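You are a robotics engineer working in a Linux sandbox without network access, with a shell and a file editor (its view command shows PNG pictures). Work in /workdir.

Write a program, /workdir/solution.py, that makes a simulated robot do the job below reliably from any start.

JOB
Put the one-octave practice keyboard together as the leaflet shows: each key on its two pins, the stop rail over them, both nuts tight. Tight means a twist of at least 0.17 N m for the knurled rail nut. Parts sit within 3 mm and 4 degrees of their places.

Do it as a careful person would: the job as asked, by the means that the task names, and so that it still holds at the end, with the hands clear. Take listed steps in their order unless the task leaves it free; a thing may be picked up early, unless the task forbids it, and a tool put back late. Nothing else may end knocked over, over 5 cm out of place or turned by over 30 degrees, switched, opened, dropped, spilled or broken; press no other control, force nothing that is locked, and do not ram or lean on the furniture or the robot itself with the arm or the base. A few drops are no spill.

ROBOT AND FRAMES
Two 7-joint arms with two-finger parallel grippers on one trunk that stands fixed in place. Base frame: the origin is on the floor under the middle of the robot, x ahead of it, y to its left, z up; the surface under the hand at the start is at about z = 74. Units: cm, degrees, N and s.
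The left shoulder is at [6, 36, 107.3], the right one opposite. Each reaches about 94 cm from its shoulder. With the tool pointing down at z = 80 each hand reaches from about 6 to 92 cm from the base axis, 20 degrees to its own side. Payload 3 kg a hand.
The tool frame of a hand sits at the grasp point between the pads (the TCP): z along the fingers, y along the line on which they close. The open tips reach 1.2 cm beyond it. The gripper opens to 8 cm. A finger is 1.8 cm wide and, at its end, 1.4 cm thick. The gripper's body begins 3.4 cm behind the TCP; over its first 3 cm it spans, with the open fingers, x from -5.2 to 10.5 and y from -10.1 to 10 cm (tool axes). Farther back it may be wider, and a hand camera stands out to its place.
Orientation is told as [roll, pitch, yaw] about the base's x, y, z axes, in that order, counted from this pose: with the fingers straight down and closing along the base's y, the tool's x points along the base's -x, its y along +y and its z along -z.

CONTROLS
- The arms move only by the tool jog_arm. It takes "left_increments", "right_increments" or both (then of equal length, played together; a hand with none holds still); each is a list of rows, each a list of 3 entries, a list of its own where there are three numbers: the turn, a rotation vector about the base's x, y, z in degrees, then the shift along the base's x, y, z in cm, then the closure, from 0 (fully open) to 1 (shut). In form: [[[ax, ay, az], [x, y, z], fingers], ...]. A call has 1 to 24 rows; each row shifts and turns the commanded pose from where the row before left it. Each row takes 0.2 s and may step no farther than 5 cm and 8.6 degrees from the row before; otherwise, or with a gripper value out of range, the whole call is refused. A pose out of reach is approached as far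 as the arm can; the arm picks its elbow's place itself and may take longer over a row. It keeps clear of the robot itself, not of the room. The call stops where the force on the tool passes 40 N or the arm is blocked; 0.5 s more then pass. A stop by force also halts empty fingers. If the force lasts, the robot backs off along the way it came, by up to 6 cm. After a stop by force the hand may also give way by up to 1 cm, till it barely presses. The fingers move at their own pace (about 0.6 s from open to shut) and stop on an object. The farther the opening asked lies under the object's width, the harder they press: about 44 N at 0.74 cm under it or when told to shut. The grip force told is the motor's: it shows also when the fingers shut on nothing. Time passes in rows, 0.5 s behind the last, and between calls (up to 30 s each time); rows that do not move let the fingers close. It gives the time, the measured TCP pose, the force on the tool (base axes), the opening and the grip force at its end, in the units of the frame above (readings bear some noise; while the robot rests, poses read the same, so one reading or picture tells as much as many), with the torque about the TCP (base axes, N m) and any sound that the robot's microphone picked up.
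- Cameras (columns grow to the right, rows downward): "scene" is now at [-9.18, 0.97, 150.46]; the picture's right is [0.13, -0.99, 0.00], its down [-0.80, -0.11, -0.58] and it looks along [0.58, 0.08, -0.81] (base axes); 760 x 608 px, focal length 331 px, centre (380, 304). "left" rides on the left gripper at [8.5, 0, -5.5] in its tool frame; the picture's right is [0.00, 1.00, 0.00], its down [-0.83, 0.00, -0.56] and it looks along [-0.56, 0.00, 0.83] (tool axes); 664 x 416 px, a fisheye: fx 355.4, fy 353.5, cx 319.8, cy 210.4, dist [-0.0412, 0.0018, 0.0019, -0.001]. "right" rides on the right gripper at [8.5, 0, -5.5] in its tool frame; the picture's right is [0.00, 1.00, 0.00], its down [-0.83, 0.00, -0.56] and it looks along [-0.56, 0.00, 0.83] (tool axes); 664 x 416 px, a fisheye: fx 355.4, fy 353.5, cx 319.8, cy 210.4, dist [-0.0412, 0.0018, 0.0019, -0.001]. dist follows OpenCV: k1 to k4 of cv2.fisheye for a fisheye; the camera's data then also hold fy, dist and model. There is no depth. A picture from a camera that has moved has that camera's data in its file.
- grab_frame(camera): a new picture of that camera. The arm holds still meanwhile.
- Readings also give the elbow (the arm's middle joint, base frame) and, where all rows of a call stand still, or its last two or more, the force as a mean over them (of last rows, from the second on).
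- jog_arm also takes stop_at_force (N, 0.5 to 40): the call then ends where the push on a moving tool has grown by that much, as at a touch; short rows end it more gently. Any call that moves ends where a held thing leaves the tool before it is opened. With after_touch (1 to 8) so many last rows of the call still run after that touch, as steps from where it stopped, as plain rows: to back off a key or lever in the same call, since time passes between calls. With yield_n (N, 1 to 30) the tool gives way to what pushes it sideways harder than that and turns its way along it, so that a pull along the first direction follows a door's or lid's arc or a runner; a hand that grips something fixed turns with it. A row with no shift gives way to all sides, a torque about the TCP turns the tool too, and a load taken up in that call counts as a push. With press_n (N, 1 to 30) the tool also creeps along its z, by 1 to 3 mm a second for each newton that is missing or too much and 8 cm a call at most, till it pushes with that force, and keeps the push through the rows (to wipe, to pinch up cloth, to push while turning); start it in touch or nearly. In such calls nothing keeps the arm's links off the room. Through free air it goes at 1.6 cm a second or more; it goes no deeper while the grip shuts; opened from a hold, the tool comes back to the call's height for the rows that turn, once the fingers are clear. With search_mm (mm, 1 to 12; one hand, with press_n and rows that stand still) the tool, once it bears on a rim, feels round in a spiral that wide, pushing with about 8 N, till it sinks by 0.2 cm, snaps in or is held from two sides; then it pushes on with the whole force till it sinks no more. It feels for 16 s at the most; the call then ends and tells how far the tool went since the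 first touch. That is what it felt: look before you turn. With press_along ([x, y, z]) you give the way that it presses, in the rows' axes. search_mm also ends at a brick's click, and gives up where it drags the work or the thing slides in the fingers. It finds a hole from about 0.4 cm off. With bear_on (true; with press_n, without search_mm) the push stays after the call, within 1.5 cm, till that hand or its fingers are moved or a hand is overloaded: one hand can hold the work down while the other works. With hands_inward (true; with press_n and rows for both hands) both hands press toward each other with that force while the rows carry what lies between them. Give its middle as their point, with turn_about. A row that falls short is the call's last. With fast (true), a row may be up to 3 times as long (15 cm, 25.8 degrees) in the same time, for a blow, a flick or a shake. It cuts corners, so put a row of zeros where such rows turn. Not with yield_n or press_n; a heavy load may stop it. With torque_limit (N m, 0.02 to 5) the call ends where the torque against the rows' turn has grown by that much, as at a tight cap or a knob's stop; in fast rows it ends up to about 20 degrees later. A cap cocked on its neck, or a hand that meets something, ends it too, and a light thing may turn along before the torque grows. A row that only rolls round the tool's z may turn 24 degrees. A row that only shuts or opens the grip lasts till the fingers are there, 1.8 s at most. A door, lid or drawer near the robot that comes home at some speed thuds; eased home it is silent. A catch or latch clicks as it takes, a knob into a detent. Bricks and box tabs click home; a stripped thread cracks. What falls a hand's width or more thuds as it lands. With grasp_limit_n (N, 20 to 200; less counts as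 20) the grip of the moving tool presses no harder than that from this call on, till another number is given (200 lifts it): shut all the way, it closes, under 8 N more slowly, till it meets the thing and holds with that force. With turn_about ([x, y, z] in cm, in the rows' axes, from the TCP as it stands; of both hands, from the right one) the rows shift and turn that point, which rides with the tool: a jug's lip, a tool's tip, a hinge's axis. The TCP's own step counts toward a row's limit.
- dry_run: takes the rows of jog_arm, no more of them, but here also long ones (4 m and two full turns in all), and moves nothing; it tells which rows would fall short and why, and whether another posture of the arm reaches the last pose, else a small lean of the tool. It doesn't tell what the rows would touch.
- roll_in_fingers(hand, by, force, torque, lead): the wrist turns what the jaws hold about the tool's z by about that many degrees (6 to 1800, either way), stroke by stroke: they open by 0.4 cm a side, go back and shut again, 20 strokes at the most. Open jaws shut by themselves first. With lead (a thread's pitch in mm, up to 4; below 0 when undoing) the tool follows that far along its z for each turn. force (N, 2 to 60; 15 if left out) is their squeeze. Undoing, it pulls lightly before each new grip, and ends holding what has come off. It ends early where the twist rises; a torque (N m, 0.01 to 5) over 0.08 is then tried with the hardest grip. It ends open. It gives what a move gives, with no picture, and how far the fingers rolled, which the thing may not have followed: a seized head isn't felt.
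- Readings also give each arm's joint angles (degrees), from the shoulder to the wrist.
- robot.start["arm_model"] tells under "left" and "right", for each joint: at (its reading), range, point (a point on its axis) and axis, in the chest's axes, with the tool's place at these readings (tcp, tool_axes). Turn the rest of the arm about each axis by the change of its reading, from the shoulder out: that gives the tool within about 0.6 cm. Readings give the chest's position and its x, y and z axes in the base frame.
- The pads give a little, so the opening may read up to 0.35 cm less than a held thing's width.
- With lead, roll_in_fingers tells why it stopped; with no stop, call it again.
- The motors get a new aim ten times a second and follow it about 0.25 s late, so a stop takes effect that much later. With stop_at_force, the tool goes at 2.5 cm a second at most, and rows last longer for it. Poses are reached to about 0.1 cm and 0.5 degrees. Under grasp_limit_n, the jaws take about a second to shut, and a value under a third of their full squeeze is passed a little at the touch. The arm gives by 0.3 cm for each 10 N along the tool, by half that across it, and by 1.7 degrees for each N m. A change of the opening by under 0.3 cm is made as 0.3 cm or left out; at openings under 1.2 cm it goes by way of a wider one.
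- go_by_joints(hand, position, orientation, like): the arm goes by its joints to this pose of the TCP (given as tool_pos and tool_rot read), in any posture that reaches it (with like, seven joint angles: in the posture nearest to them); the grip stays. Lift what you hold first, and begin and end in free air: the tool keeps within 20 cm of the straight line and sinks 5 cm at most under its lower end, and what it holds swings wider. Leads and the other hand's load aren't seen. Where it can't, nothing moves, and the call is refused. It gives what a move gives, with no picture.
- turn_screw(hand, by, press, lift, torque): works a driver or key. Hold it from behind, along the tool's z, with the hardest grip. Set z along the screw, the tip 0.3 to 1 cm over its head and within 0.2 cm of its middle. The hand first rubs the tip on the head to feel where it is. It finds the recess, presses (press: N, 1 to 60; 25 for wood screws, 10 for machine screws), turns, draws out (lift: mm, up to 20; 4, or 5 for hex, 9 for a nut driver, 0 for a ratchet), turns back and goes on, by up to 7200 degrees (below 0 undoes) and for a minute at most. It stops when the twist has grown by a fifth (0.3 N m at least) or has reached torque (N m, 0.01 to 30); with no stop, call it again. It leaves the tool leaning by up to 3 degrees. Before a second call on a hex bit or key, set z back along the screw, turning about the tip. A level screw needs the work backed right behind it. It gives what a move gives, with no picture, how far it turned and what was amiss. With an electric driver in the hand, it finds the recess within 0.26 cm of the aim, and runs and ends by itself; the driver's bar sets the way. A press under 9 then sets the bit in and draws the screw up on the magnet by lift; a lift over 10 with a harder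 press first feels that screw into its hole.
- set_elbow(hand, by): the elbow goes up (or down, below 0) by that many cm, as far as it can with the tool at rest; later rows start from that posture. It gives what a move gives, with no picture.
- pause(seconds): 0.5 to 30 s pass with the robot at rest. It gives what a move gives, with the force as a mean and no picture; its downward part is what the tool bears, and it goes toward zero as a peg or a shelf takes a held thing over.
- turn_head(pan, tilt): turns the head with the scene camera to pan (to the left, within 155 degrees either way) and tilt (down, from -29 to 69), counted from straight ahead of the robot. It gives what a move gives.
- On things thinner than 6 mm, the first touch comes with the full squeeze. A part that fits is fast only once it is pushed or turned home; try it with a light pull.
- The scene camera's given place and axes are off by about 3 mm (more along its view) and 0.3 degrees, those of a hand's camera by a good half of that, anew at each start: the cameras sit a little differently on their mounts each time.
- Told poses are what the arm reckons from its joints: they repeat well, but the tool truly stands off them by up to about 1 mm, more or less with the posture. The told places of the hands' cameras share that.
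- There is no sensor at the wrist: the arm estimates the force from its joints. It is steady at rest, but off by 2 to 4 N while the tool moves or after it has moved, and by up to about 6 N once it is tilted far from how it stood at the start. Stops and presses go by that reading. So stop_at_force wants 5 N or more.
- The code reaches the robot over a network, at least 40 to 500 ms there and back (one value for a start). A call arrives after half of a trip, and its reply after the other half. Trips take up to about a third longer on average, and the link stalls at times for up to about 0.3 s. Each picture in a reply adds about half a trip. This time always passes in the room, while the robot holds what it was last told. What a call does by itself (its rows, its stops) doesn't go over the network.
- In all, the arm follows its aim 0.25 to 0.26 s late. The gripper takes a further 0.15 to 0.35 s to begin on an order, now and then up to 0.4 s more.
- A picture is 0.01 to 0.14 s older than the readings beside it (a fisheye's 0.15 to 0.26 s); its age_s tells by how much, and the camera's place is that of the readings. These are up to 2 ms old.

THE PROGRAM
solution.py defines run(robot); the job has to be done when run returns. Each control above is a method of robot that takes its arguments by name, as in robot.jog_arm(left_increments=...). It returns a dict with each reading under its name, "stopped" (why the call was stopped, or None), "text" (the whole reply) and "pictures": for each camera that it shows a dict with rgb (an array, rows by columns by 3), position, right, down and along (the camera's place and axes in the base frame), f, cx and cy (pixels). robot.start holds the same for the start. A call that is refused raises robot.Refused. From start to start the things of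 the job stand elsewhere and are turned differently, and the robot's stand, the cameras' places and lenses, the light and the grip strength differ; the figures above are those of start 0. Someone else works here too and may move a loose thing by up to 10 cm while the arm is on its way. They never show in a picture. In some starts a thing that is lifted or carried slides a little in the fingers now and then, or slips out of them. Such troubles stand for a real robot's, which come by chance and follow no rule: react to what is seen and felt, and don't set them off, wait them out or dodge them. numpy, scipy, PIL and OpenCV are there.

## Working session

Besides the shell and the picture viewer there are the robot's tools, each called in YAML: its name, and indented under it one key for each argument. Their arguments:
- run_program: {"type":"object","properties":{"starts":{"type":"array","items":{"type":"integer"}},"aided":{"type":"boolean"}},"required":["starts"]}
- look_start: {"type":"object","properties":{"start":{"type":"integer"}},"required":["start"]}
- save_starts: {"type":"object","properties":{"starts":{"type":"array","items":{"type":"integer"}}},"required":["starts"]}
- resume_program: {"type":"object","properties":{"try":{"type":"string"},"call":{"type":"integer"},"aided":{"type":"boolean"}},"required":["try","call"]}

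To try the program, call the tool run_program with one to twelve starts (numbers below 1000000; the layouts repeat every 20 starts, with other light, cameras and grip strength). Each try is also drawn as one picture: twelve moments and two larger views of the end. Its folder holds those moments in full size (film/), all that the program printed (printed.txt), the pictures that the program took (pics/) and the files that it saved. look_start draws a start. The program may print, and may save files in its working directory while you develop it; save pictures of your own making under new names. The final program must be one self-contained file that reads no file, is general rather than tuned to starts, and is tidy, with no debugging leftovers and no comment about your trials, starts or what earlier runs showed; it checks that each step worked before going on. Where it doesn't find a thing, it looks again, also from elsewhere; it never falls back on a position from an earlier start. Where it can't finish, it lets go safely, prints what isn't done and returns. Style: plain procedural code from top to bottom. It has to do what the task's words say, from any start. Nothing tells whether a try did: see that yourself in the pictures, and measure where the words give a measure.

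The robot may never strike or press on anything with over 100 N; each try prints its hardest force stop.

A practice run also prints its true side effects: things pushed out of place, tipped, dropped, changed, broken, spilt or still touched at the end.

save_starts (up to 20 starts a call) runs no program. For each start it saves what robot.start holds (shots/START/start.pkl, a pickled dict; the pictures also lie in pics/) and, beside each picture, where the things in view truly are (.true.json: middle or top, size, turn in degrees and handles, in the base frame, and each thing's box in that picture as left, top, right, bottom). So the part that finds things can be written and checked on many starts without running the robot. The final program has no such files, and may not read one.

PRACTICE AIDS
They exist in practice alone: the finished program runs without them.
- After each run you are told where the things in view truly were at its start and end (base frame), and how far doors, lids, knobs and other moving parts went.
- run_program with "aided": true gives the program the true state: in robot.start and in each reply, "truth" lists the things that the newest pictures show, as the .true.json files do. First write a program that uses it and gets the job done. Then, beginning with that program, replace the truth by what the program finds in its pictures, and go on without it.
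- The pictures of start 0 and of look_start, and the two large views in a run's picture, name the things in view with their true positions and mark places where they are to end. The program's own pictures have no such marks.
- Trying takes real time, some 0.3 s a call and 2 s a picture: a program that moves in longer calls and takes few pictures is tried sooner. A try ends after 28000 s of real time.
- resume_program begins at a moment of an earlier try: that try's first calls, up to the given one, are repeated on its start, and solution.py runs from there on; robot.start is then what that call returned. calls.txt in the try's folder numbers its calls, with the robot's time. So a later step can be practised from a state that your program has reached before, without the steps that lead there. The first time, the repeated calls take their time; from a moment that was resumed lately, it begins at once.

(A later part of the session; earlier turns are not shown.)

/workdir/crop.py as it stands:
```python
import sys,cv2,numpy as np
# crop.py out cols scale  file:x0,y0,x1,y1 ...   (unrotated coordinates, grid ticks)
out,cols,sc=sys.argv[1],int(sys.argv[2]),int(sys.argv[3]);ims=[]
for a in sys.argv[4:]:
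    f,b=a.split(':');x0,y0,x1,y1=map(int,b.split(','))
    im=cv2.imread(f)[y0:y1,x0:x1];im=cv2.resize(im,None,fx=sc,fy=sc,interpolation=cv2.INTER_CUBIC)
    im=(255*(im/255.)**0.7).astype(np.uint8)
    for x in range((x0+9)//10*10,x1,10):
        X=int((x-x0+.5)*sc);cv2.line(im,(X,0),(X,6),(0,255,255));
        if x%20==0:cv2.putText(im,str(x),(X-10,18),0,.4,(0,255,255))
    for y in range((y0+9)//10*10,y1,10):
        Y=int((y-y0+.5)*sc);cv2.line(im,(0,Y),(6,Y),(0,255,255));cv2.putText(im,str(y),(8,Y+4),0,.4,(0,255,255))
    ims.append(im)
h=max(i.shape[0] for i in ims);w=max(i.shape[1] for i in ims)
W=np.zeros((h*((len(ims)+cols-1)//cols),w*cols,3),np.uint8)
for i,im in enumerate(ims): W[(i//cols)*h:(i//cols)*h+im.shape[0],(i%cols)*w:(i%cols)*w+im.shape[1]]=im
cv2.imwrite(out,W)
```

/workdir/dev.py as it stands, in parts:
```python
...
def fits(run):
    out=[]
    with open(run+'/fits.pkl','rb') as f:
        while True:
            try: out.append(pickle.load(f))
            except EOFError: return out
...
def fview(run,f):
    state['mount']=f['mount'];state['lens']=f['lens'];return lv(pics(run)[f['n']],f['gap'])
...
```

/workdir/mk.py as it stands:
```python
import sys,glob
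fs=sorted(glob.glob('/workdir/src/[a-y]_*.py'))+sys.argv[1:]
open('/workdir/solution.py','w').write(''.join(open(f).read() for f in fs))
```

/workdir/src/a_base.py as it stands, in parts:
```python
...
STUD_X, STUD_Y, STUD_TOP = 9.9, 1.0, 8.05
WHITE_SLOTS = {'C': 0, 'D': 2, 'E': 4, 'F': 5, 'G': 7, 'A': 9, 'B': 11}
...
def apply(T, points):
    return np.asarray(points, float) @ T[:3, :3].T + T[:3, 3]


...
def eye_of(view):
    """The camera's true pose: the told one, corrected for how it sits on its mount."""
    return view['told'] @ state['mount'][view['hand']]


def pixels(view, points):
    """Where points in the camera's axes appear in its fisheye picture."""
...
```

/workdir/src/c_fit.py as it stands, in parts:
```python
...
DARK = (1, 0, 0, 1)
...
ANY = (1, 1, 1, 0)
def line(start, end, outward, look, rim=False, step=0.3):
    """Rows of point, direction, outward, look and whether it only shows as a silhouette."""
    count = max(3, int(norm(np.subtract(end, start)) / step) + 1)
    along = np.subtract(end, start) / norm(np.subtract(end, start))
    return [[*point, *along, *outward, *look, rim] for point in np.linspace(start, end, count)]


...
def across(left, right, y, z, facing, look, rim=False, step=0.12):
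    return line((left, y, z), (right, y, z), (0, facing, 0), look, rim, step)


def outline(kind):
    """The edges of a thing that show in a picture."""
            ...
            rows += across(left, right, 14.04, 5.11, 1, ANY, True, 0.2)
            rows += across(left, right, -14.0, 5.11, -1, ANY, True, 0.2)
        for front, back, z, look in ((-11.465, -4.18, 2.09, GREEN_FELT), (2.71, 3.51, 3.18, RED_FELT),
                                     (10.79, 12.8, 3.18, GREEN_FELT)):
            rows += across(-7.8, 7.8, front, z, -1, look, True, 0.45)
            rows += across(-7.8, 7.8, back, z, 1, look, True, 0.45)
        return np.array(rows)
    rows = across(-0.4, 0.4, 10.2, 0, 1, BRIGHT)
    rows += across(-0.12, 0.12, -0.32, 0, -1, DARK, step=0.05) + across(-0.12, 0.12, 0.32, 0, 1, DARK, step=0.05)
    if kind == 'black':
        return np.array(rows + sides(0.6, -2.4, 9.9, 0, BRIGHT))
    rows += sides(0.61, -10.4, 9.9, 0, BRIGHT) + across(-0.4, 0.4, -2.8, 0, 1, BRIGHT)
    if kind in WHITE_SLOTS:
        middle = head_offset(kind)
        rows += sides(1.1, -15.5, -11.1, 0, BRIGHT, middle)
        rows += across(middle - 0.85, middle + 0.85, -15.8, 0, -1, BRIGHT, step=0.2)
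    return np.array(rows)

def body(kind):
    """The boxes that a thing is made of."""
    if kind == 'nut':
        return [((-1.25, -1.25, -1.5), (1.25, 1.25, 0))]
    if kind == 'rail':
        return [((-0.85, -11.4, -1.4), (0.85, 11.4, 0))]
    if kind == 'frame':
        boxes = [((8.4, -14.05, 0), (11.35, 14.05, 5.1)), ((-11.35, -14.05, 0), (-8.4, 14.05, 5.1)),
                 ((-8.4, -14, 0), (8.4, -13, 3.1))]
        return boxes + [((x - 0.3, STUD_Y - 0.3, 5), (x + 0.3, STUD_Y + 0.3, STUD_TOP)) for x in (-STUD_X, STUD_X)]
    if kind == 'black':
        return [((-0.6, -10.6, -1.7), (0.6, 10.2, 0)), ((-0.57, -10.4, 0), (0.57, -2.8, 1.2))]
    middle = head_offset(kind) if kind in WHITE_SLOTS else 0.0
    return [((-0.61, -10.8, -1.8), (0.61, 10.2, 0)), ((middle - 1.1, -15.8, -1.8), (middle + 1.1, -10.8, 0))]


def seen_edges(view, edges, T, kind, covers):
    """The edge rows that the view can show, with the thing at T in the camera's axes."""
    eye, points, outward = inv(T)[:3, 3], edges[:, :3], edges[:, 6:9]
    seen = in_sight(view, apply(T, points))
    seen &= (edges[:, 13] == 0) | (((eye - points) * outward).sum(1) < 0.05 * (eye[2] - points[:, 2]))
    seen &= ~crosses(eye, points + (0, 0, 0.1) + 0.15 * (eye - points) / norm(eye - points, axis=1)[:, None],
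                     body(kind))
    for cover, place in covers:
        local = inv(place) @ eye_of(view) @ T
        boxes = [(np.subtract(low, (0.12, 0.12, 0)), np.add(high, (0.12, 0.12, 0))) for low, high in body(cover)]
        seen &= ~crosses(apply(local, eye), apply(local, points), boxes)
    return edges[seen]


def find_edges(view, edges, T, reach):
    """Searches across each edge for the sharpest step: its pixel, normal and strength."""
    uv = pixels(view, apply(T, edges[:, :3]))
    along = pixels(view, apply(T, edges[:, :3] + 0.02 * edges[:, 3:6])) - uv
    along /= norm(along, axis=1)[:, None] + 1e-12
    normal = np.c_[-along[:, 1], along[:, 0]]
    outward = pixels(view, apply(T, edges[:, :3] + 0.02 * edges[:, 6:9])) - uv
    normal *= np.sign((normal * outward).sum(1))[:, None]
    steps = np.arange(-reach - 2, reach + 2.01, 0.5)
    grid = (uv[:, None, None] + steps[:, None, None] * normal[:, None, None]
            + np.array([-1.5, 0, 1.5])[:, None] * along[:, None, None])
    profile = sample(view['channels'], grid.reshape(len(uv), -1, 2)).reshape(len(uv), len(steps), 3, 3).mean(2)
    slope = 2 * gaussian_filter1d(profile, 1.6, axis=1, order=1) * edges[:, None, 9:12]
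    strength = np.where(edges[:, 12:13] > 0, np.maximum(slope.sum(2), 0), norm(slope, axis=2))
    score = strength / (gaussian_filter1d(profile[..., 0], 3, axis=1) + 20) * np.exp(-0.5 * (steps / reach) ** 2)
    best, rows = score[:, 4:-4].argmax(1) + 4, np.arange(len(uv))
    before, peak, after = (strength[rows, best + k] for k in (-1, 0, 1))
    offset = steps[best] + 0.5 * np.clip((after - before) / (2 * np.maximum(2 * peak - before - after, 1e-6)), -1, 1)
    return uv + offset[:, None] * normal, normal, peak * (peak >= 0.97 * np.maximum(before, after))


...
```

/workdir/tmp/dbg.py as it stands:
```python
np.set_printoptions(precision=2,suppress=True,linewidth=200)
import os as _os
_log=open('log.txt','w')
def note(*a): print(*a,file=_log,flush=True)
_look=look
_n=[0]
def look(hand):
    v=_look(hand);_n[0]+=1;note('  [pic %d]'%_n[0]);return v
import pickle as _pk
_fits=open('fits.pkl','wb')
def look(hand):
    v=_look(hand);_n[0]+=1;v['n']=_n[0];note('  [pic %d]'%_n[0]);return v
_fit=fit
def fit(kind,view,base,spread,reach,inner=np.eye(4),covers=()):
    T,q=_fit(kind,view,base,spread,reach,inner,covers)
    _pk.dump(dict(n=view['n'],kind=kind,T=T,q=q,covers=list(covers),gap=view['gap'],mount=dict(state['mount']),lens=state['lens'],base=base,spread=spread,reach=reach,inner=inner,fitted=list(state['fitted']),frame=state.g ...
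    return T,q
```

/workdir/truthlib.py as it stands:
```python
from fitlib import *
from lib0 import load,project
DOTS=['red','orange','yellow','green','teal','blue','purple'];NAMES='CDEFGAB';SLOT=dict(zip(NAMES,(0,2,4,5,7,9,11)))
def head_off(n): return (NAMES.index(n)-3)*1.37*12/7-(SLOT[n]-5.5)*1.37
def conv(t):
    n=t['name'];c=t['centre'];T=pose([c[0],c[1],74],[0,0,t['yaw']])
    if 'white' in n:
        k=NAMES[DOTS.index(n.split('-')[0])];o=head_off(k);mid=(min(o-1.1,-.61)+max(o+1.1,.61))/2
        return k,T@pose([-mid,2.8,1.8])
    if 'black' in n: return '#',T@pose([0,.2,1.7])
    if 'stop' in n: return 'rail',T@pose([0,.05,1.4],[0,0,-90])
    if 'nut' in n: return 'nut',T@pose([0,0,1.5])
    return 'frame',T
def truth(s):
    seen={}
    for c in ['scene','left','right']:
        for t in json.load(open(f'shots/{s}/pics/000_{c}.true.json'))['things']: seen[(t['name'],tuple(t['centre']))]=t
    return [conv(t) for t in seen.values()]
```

View /workdir/tmp/m.png

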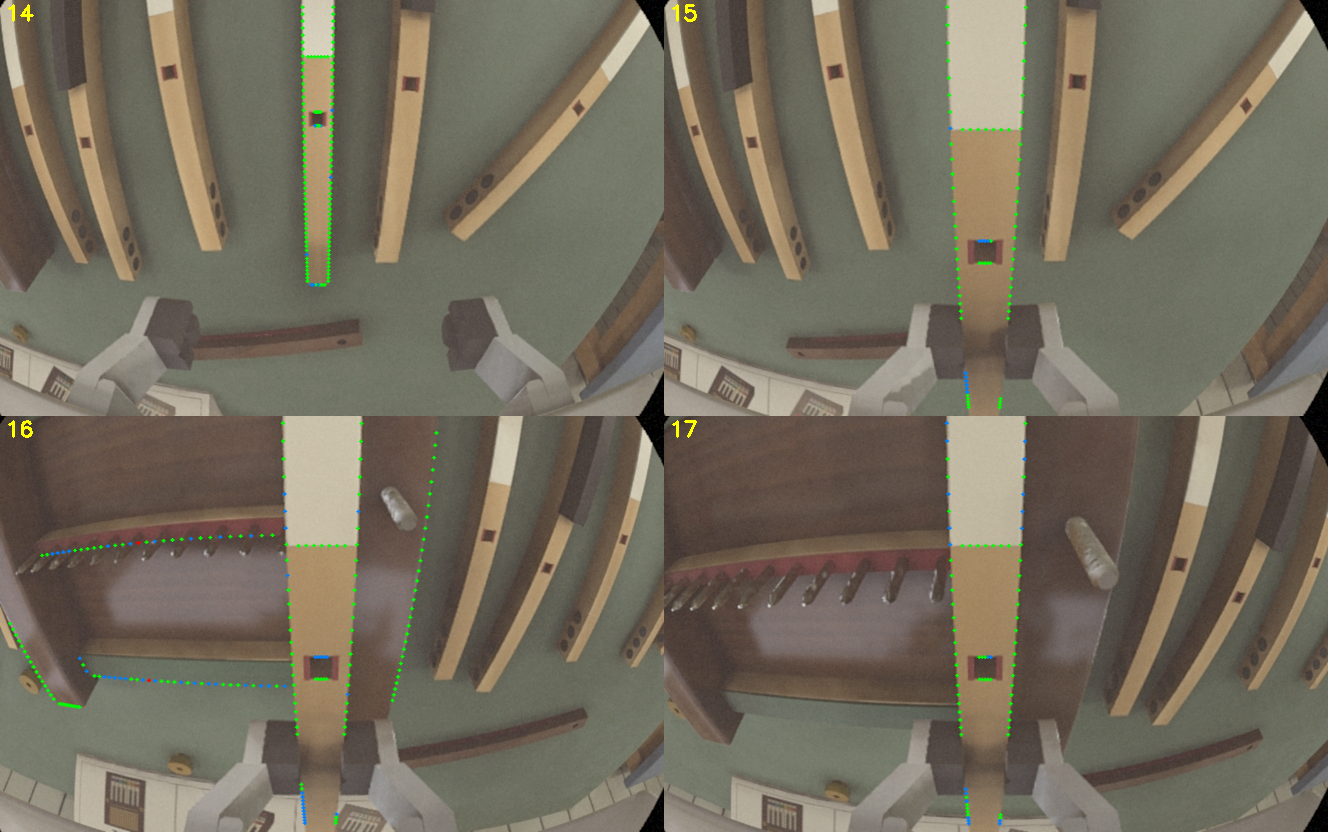

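```bash
cd /workdir && cat > res.py <<'EOF'
from dev import *
from collections import defaultdict
# res.py kindfilter run... : residuals (cm outward) per edge segment, grouped by fit type
acc=defaultdict(list)
for run in sys.argv[2:]:
    run='runs/'+run;F=fits(run);best={}
    for f in F:
        k=(f['n'],f['kind'])
        if f['n']>8 and (k not in best or f['q']>best[k]['q']):best[k]=f
    for f in best.values():
        kind='white' if f['kind'] in WHITE_SLOTS else f['kind']
        if kind!=sys.argv[1] or f['q']<.3: continue
        v=fview(run,f);T=inv(eye_of(v))@f['T'];e=seen_edges(v,outline(f['kind']),T,f['kind'],f['covers'])
        p,n,c=find_edges(v,e,T,4);uv=pixels(v,apply(T,e[:,:3]));m=((p-uv)*n).sum(1)
        s=((pixels(v,apply(T,e[:,:3]+.01*e[:,6:9]))-uv)*n).sum(1)/.01
        typ='held' if norm(f['inner']-np.eye(4))>.1 and kind!='frame' else 'table' if f['T'][2,3]<76.5 else 'seat'
        for r,mm,ss,cc in zip(e,m,s,c):
            if abs(r[5])>.9: key='post'
            elif kind=='nut' or (kind=='rail' and abs(abs(r[1])-9.9)<.4 and abs(r[0])<.5): key='r%.1f'%(np.hypot(r[0],r[1]) if kind=='nut' else .36)+(' near' if (inv(T)[:3,3]-r[:3])@r[6:9]>0 else ' far')
            elif abs(r[4])>.7: key='side'+(' head' if r[1]<-10.8 else ' ivory' if r[1]<-2.8 else ' wood' if r[1]<4 else ' tail') if kind!='frame' else 'x%.1f y%d'%(abs(r[0]),np.sign(r[1]) if abs(r[0])<9 else 0)
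            else: key='y%.2f z%.1f'%(r[1],r[2])
            acc[typ,key,run[5:] if os.environ.get('BYRUN') else ''].append((mm,mm/ss,cc))
for k in sorted(acc):
    a=np.array(acc[k]);g=a[a[:,2]>2]
    if len(g)>2:print(*k,'n',len(a),'ok %.2f'%(len(g)/len(a)),'px %.2f'%np.median(g[:,0]),'cm %.3f'%np.median(g[:,1]),'mad %.2f'%np.median(abs(g[:,0]-np.median(g[:,0]))),'c %.0f'%np.median(g[:,2]))
EOF
python res.py white 010_start12; python res.py frame 010_start12; python crop.py tmp/m.png 2 5 $(ls runs/010_start12/pics/*_left.png | tail -3 | head -1):270,110,390,280 $(ls runs/010_start12/pics/*_left.png | tail -1):130,110,260,280
```

```text
held side ivory  n 48 ok 0.52 px -0.10 cm -0.002 mad 0.08 c 31
held side tail  n 46 ok 0.61 px 0.26 cm 0.010 mad 0.37 c 6
held side wood  n 102 ok 0.94 px 0.13 cm 0.003 mad 0.17 c 14
held y-0.32 z0.0  n 15 ok 0.47 px 0.63 cm 0.017 mad 0.04 c 20
held y-2.80 z0.0  n 21 ok 1.00 px 0.07 cm 0.001 mad 0.10 c 17
held y0.32 z0.0  n 15 ok 0.80 px -0.28 cm -0.009 mad 0.13 c 18
table side ivory  n 16 ok 0.50 px 0.40 cm 0.016 mad 0.07 c 45
table side tail  n 40 ok 0.90 px 0.27 cm 0.015 mad 0.15 c 15
table side wood  n 44 ok 0.75 px 0.33 cm 0.015 mad 0.12 c 26
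table y-0.32 z0.0  n 5 ok 1.00 px -0.22 cm -0.010 mad 0.02 c 33
table y-2.80 z0.0  n 7 ok 1.00 px 0.05 cm 0.002 mad 0.04 c 20
table y0.32 z0.0  n 5 ok 0.60 px -0.21 cm -0.010 mad 0.01 c 28
table y10.20 z0.0  n 7 ok 1.00 px -0.40 cm -0.035 mad 0.05 c 8
table x11.3 y0  n 46 ok 0.98 px 0.15 cm 0.007 mad 0.30 c 12
table x8.3 y1  n 3 ok 1.00 px -0.07 cm -0.008 mad 0.94 c 4
table y12.80 z3.2  n 30 ok 0.73 px -0.36 cm -0.034 mad 0.70 c 3
table y14.04 z5.1  n 11 ok 1.00 px 0.06 cm 0.008 mad 0.04 c 17
table y3.51 z3.2  n 30 ok 0.80 px 0.01 cm 0.001 mad 0.31 c 9
```

View /workdir/tmp/m.png

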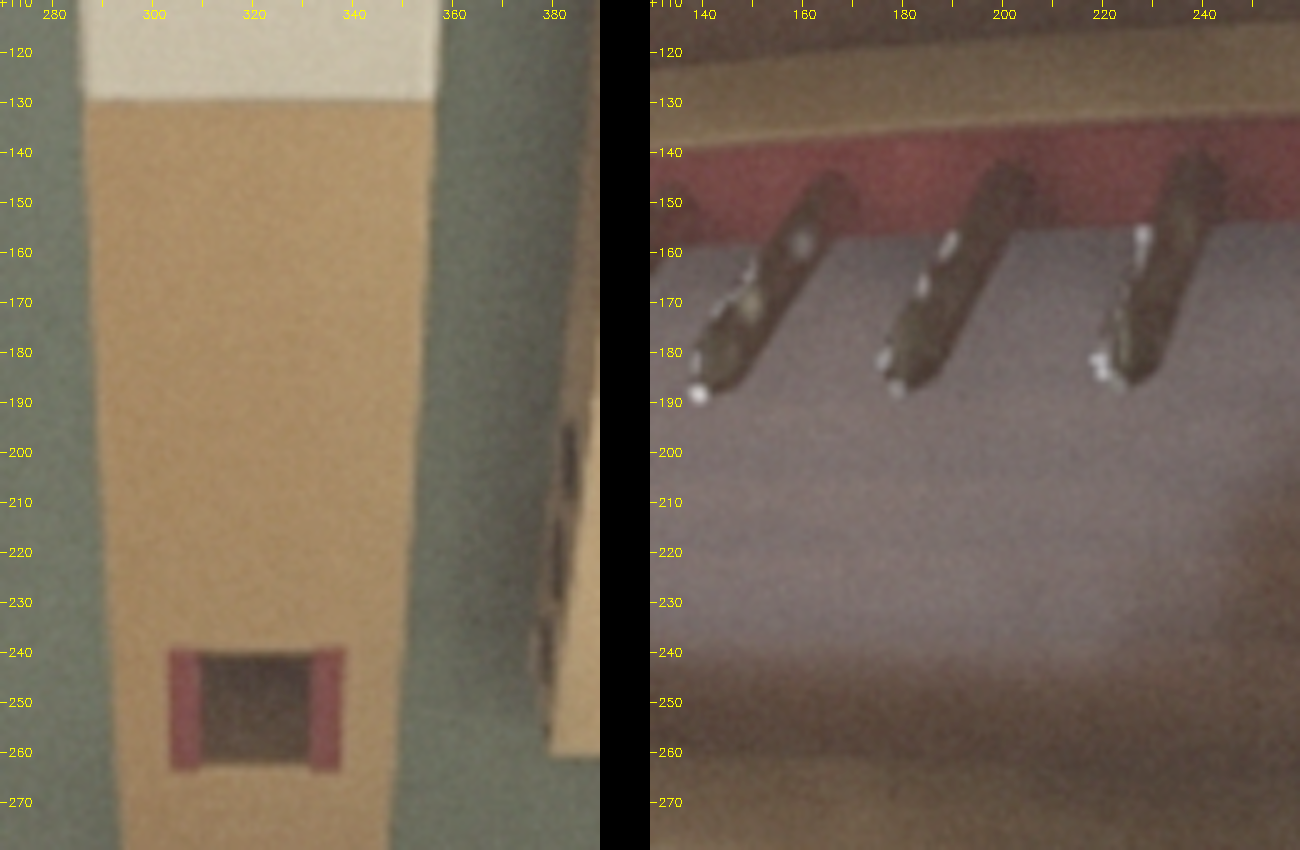

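```bash
cd /workdir && python - <<'EOF'
s=open('src/c_fit.py').read()
s=s.replace("""    best, rows = score[:, 4:-4].argmax(1) + 4, np.arange(len(uv))
""","""    score[:, 1:-1] *= strength[:, 1:-1] >= np.maximum(strength[:, :-2], strength[:, 2:])
    best, rows = score[:, 4:-4].argmax(1) + 4, np.arange(len(uv))
""").replace("peak * (peak >= 0.97 * np.maximum(before, after))","peak * (score[rows, best] > 0)")
s=s.replace("""    eye, points, outward = inv(T)[:3, 3], edges[:, :3], edges[:, 6:9]
""","""    eye = inv(T)[:3, 3]
    if kind == 'frame':
        edges = np.vstack([edges, stud_edges(eye)])
    points, outward = edges[:, :3], edges[:, 6:9]
""").replace("""def body(kind):""","""def stud_edges(eye):
    \"\"\"The sides of the two studs as they stand out from where the eye is.\"\"\"
    rows = []
    for x, side in itertools.product((-STUD_X, STUD_X), (-1, 1)):
        outward = np.cross((0, 0, side), eye - (x, STUD_Y, 0))
        outward /= norm(outward)
        foot = (x, STUD_Y, 0) + 0.3 * outward
        rows += line(foot + (0, 0, 5.5), foot + (0, 0, 7.7), outward, ANY, step=0.2)
    return rows


def body(kind):""").replace("""                     body(kind))
""","""                     body(kind)[:3])
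""")
s=s.replace("across(-0.12, 0.12, -0.32, 0, -1, DARK, step=0.05) + across(-0.12, 0.12, 0.32, 0, 1, DARK, step=0.05)","across(-0.12, 0.12, -0.32, 0, -1, DARK, step=0.04) + across(-0.12, 0.12, 0.32, 0, 1, DARK, step=0.04)")
open('src/c_fit.py','w').write(s)
EOF
python res.py frame 010_start12; python mk.py tmp/dbg.py
```

```text
table post  n 24 ok 1.00 px -0.07 cm -0.002 mad 0.44 c 19
table x11.3 y0  n 46 ok 1.00 px 0.16 cm 0.007 mad 0.29 c 12
table x8.3 y1  n 3 ok 1.00 px -0.07 cm -0.008 mad 0.94 c 4
table y12.80 z3.2  n 30 ok 0.73 px -0.36 cm -0.034 mad 0.70 c 3
table y14.04 z5.1  n 11 ok 1.00 px 0.06 cm 0.008 mad 0.04 c 17
table y3.51 z3.2  n 30 ok 0.90 px -0.11 cm -0.006 mad 0.40 c 9
```

run_program:
  starts: [12]

```text
start 12: the program crashed; ended at 179 s after 102 calls; force stops 0; side effects: keys e is still touched; picture: runs/011_start12/film.png
truly, at the start (base frame, cm): keyboard frame middle [55.1, 2.8, 78.0], turned -85.0 degrees; yellow-dotted white key middle [54.6, 19.1, 74.9], turned -87.0 degrees; black key middle [58.4, 23.5, 75.4], turned -92.0 degrees; blue-dotted white key middle [52.5, 29.1, 74.9], turned -85.0 degrees; red-dotted white key middle [54.9, 35.3, 74.9], turned -88.0 degrees; black key middle [55.6, 39.8, 75.4], turned -88.0 degrees; green-dotted white key middle [52.8, 50.6, 74.9], turned -123.0 degrees; black key middle [58.3, -13.7, 75.4], turned -94.0 degrees; purple-dotted white key middle [54.5, -17.7, 74.9], turned -90.0 degrees; black key middle [55.3, -23.6, 75.4], turned -79.0 degrees; orange-dotted white key middle [52.1, -32.9, 74.9], turned -95.0 degrees; black key middle [76.9, -30.6, 75.4], turned -134.0 degrees; teal-dotted white key middle [53.6, -50.4, 74.9], turned -51.0 degrees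; key stop rail middle [77.3, 28.6, 74.7], turned 105.0 degrees; knurled rail nut middle [83.4, -1.1, 74.7], turned 175.0 degrees; knurled rail nut middle [73.7, -15.8, 74.7], turned -139.0 degrees
truly, at the end (base frame, cm): keyboard frame middle [55.1, 2.8, 78.0], turned -85.0 degrees; yellow-dotted white key middle [60.4, 19.4, 83.7], turned -86.0 degrees; black key middle [58.4, 23.5, 75.4], turned -92.0 degrees; blue-dotted white key middle [52.5, 29.1, 74.9], turned -85.0 degrees; red-dotted white key middle [54.9, 9.8, 78.2], turned -85.0 degrees; black key middle [55.6, 39.8, 75.4], turned -88.0 degrees; green-dotted white key middle [52.8, 50.6, 74.9], turned -123.0 degrees; black key middle [58.3, -13.7, 75.4], turned -94.0 degrees; purple-dotted white key middle [54.5, -17.7, 74.9], turned -90.0 degrees; black key middle [55.3, -23.6, 75.4], turned -79.0 degrees; orange-dotted white key middle [55.1, 7.5, 78.2], turned -85.0 degrees; black key middle [76.9, -30.6, 75.4], turned -134.0 degrees; teal-dotted white key middle [53.6, -50.4, 74.9], turned -51.0 degrees; key stop rail middle [77.3, 28.6, 74.7], turned 105.0 degrees; knurled rail nut middle [83.4, -1.1, 74.7], turned 175.0 degrees; knurled rail nut middle [73.7, -15.8, 74.7], turned -139.0 degrees
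Traceback (most recent call last):
  File "solution.py", line 1162, in run
    install(kind, where)
    ~~~~~~~^^^^^^^^^^^^^
  File "solution.py", line 1135, in install
    load = pick(hand, part, grip)
  File "solution.py", line 974, in pick
    measure_load(look(hand), load)
    ~~~~~~~~~~~~^^^^^^^^^^^^^^^^^^
  File "solution.py", line 991, in measure_load
    raise Trouble(f"the {load['kind']} is not to be made out in the fingers")
<run_path>.Trouble: the E is not to be made out in the fingers
```

```bash
cd /workdir && ls && cat runs/011_start12/log.txt && cat runs/011_start12/printed.txt | tail -30 && wc -l src/*
```

```text
crop.py
dev.py
explore_head.py
fitframe.py
fitlib.py
lib0.py
mk.py
mont.py
ov.py
pics
res.py
runs
sa.py
sa2.py
shots
solution.py
src
start0
t1.py
t2.py
tmp
truth_all.txt
truthlib.py
  [pic 1]
  [pic 2]
  [pic 3]
  [pic 4]
  [pic 5]
  [pic 6]
  [pic 7]
  [pic 8]
survey ['A', 'G', 'F', 'B', 'E', 'C', 'D', 'black', 'black', 'black', 'black', 'black', 'rail', 'nut', 'nut'] True True
  frame q0.89 [-0.2   0.3  -0.04 -0.01  0.    0.82]
C 0 left {'along': 3.5, 'spin': 90, 'depth': 0.95, 'opening': 2.22} False 28.6
  [pic 9]
  [pic 10]
  [pic 11]
  [pic 12]
  [pic 13]
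mount left [ 0.08  0.12  0.17  0.02 -0.02 -0.06 -0.08 -0.11 -0.05] 0.8701007838745801
  [pic 14]
  close q1.00 [ 0.03  0.08  0.   -0.01 -0.   -0.01]
  at [ 0.02 -0.01 -0.02  0.    0.    0.04]
  gap 1.16
  [pic 15]
  held q0.97 [ 0.02  0.05  0.02 -0.    0.78  0.03]
  [pic 16]
  held q0.82 [-0.    0.01  0.02 -0.    0.4  -0.07]
  frame q0.61 [-0.03  0.    0.01  0.    0.   -0.08]
  [pic 17]
  held q0.85 [ 0.   -0.01  0.    0.01  0.05  0.08]
  frame q0.65 [ 0.02 -0.02  0.01  0.    0.   -0.02]
   line [-0.13  0.06 -0.02 -0.1   0.06  0.01]
   line [-0.02 -0.03 -0.01 -0.08 -0.03  0.  ]
   line [ 0.02  0.05 -0.    0.07  0.05  0.01]
   line [ 0.02  0.04 -0.02  0.06  0.04  0.02]
   line [-0.03 -0.05  0.07 -0.12 -0.05  0.08]
   line [0.02 0.03 0.02 0.04 0.03 0.03]
  [pic 18]
  held q0.95 [ 0.    0.   -0.02  0.01 -0.18  0.09]
  frame q0.63 [-0.02  0.02  0.03  0.01 -0.    0.01]
  in True [ 0.02  0.02  0.    0.02  0.02 -0.02] [0.1, 0.7, 0.0]
  [pic 19]
  frame q0.84 [ 0.02  0.01  0.02 -0.01 -0.02  0.05]
  seat q0.84 [ 0.01  0.1   0.05 -0.01  0.1   0.05]
D 2 right {'along': 3.5, 'spin': 90, 'depth': 0.95, 'opening': 2.22} False 94.8
  [pic 20]
  [pic 21]
  [pic 22]
  [pic 23]
  [pic 24]
mount right [-0.01 -0.06 -0.09  0.05  0.04  0.17 -0.03  0.15 -0.12] 0.9094036697247706
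  [pic 25]
  close q1.00 [-0.24 -0.08  0.   -0.    0.    0.12]
  at [ 0.02 -0.07 -0.05 -0.1  -0.1   0.2 ]
  gap 1.16
  [pic 26]
  held q0.89 [ 0.01  0.03  0.01 -0.    0.66 -0.04]
  [pic 27]
  held q0.79 [ 0.01 -0.01  0.01  0.01  0.43  0.06]
  frame q0.82 [-0.01 -0.03  0.01 -0.   -0.01 -0.02]
  [pic 28]
  held q0.91 [-0.    0.   -0.01  0.   -0.13 -0.04]
  frame q0.66 [-0.   -0.02  0.02  0.01 -0.01 -0.01]
   line [ 0.03 -0.06 -0.05 -0.   -0.06 -0.03]
   line [0.06 0.05 0.04 0.12 0.05 0.04]
   line [-0.07  0.01 -0.03 -0.12  0.01 -0.03]
   line [ 0.04  0.04 -0.05  0.08  0.04 -0.06]
   line [ 0.04 -0.07  0.07  0.05 -0.07  0.07]
   line [ 0.    0.   -0.06  0.02  0.   -0.06]
  [pic 29]
  held q0.98 [-0.    0.   -0.01  0.01 -0.09  0.02]
  frame q0.68 [ 0.02  0.    0.02  0.01 -0.02  0.13]
  in True [-0.06 -0.   -0.   -0.04 -0.    0.02] [-1.9, 0.7, 0.2]
  [pic 30]
  frame q0.82 [-0.02  0.03  0.02  0.02  0.01 -0.1 ]
  seat q0.81 [ 0.02  0.08  0.05 -0.03  0.08  0.04]
E 4 left {'along': 3.5, 'spin': 90, 'depth': 0.75, 'opening': 2.22, 'cost': 1.6} False 157.3
  [pic 31]
  close q1.00 [ 0.04  0.14  0.01 -0.   -0.   -0.04]
  at [-0.02 -0.01  0.02 -0.2   0.3   0.06]
  gap 1.16
  [pic 32]
  held q0.00 [ 0.01  0.06 -0.06 -0.01  0.08 -0.34]
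  held q0.00 [ 0.71  0.06 -0.06 -0.01  0.18 -0.33]
  held q0.00 [-0.69  0.06 -0.05 -0.01  0.24 -0.33]
  held q0.00 [ 1.63  0.05 -0.06 -0.01  0.21 -0.33]
  held q0.19 [-1.95  0.07 -0.07 -0.01  0.21 -0.34]
  held q0.00 [ 2.35  0.04 -0.05 -0.01  0.19 -0.33]
  held q0.33 [-2.76  0.08 -0.07 -0.01  0.12 -0.33]
Traceback (most recent call last):
  File "solution.py", line 1162, in run
    install(kind, where)
    ~~~~~~~^^^^^^^^^^^^^
  File "solution.py", line 1135, in install
    load = pick(hand, part, grip)
  File "solution.py", line 974, in pick
    measure_load(look(hand), load)
    ~~~~~~~~~~~~^^^^^^^^^^^^^^^^^^
  File "solution.py", line 991, in measure_load
    raise Trouble(f"the {load['kind']} is not to be made out in the fingers")
<run_path>.Trouble: the E is not to be made out in the fingers
  156 src/a_base.py
  135 src/b_survey.py
  166 src/c_fit.py
   75 src/d_locate.py
  200 src/e_move.py
  131 src/f_plan.py
  302 src/g_steps.py
 1165 total
```

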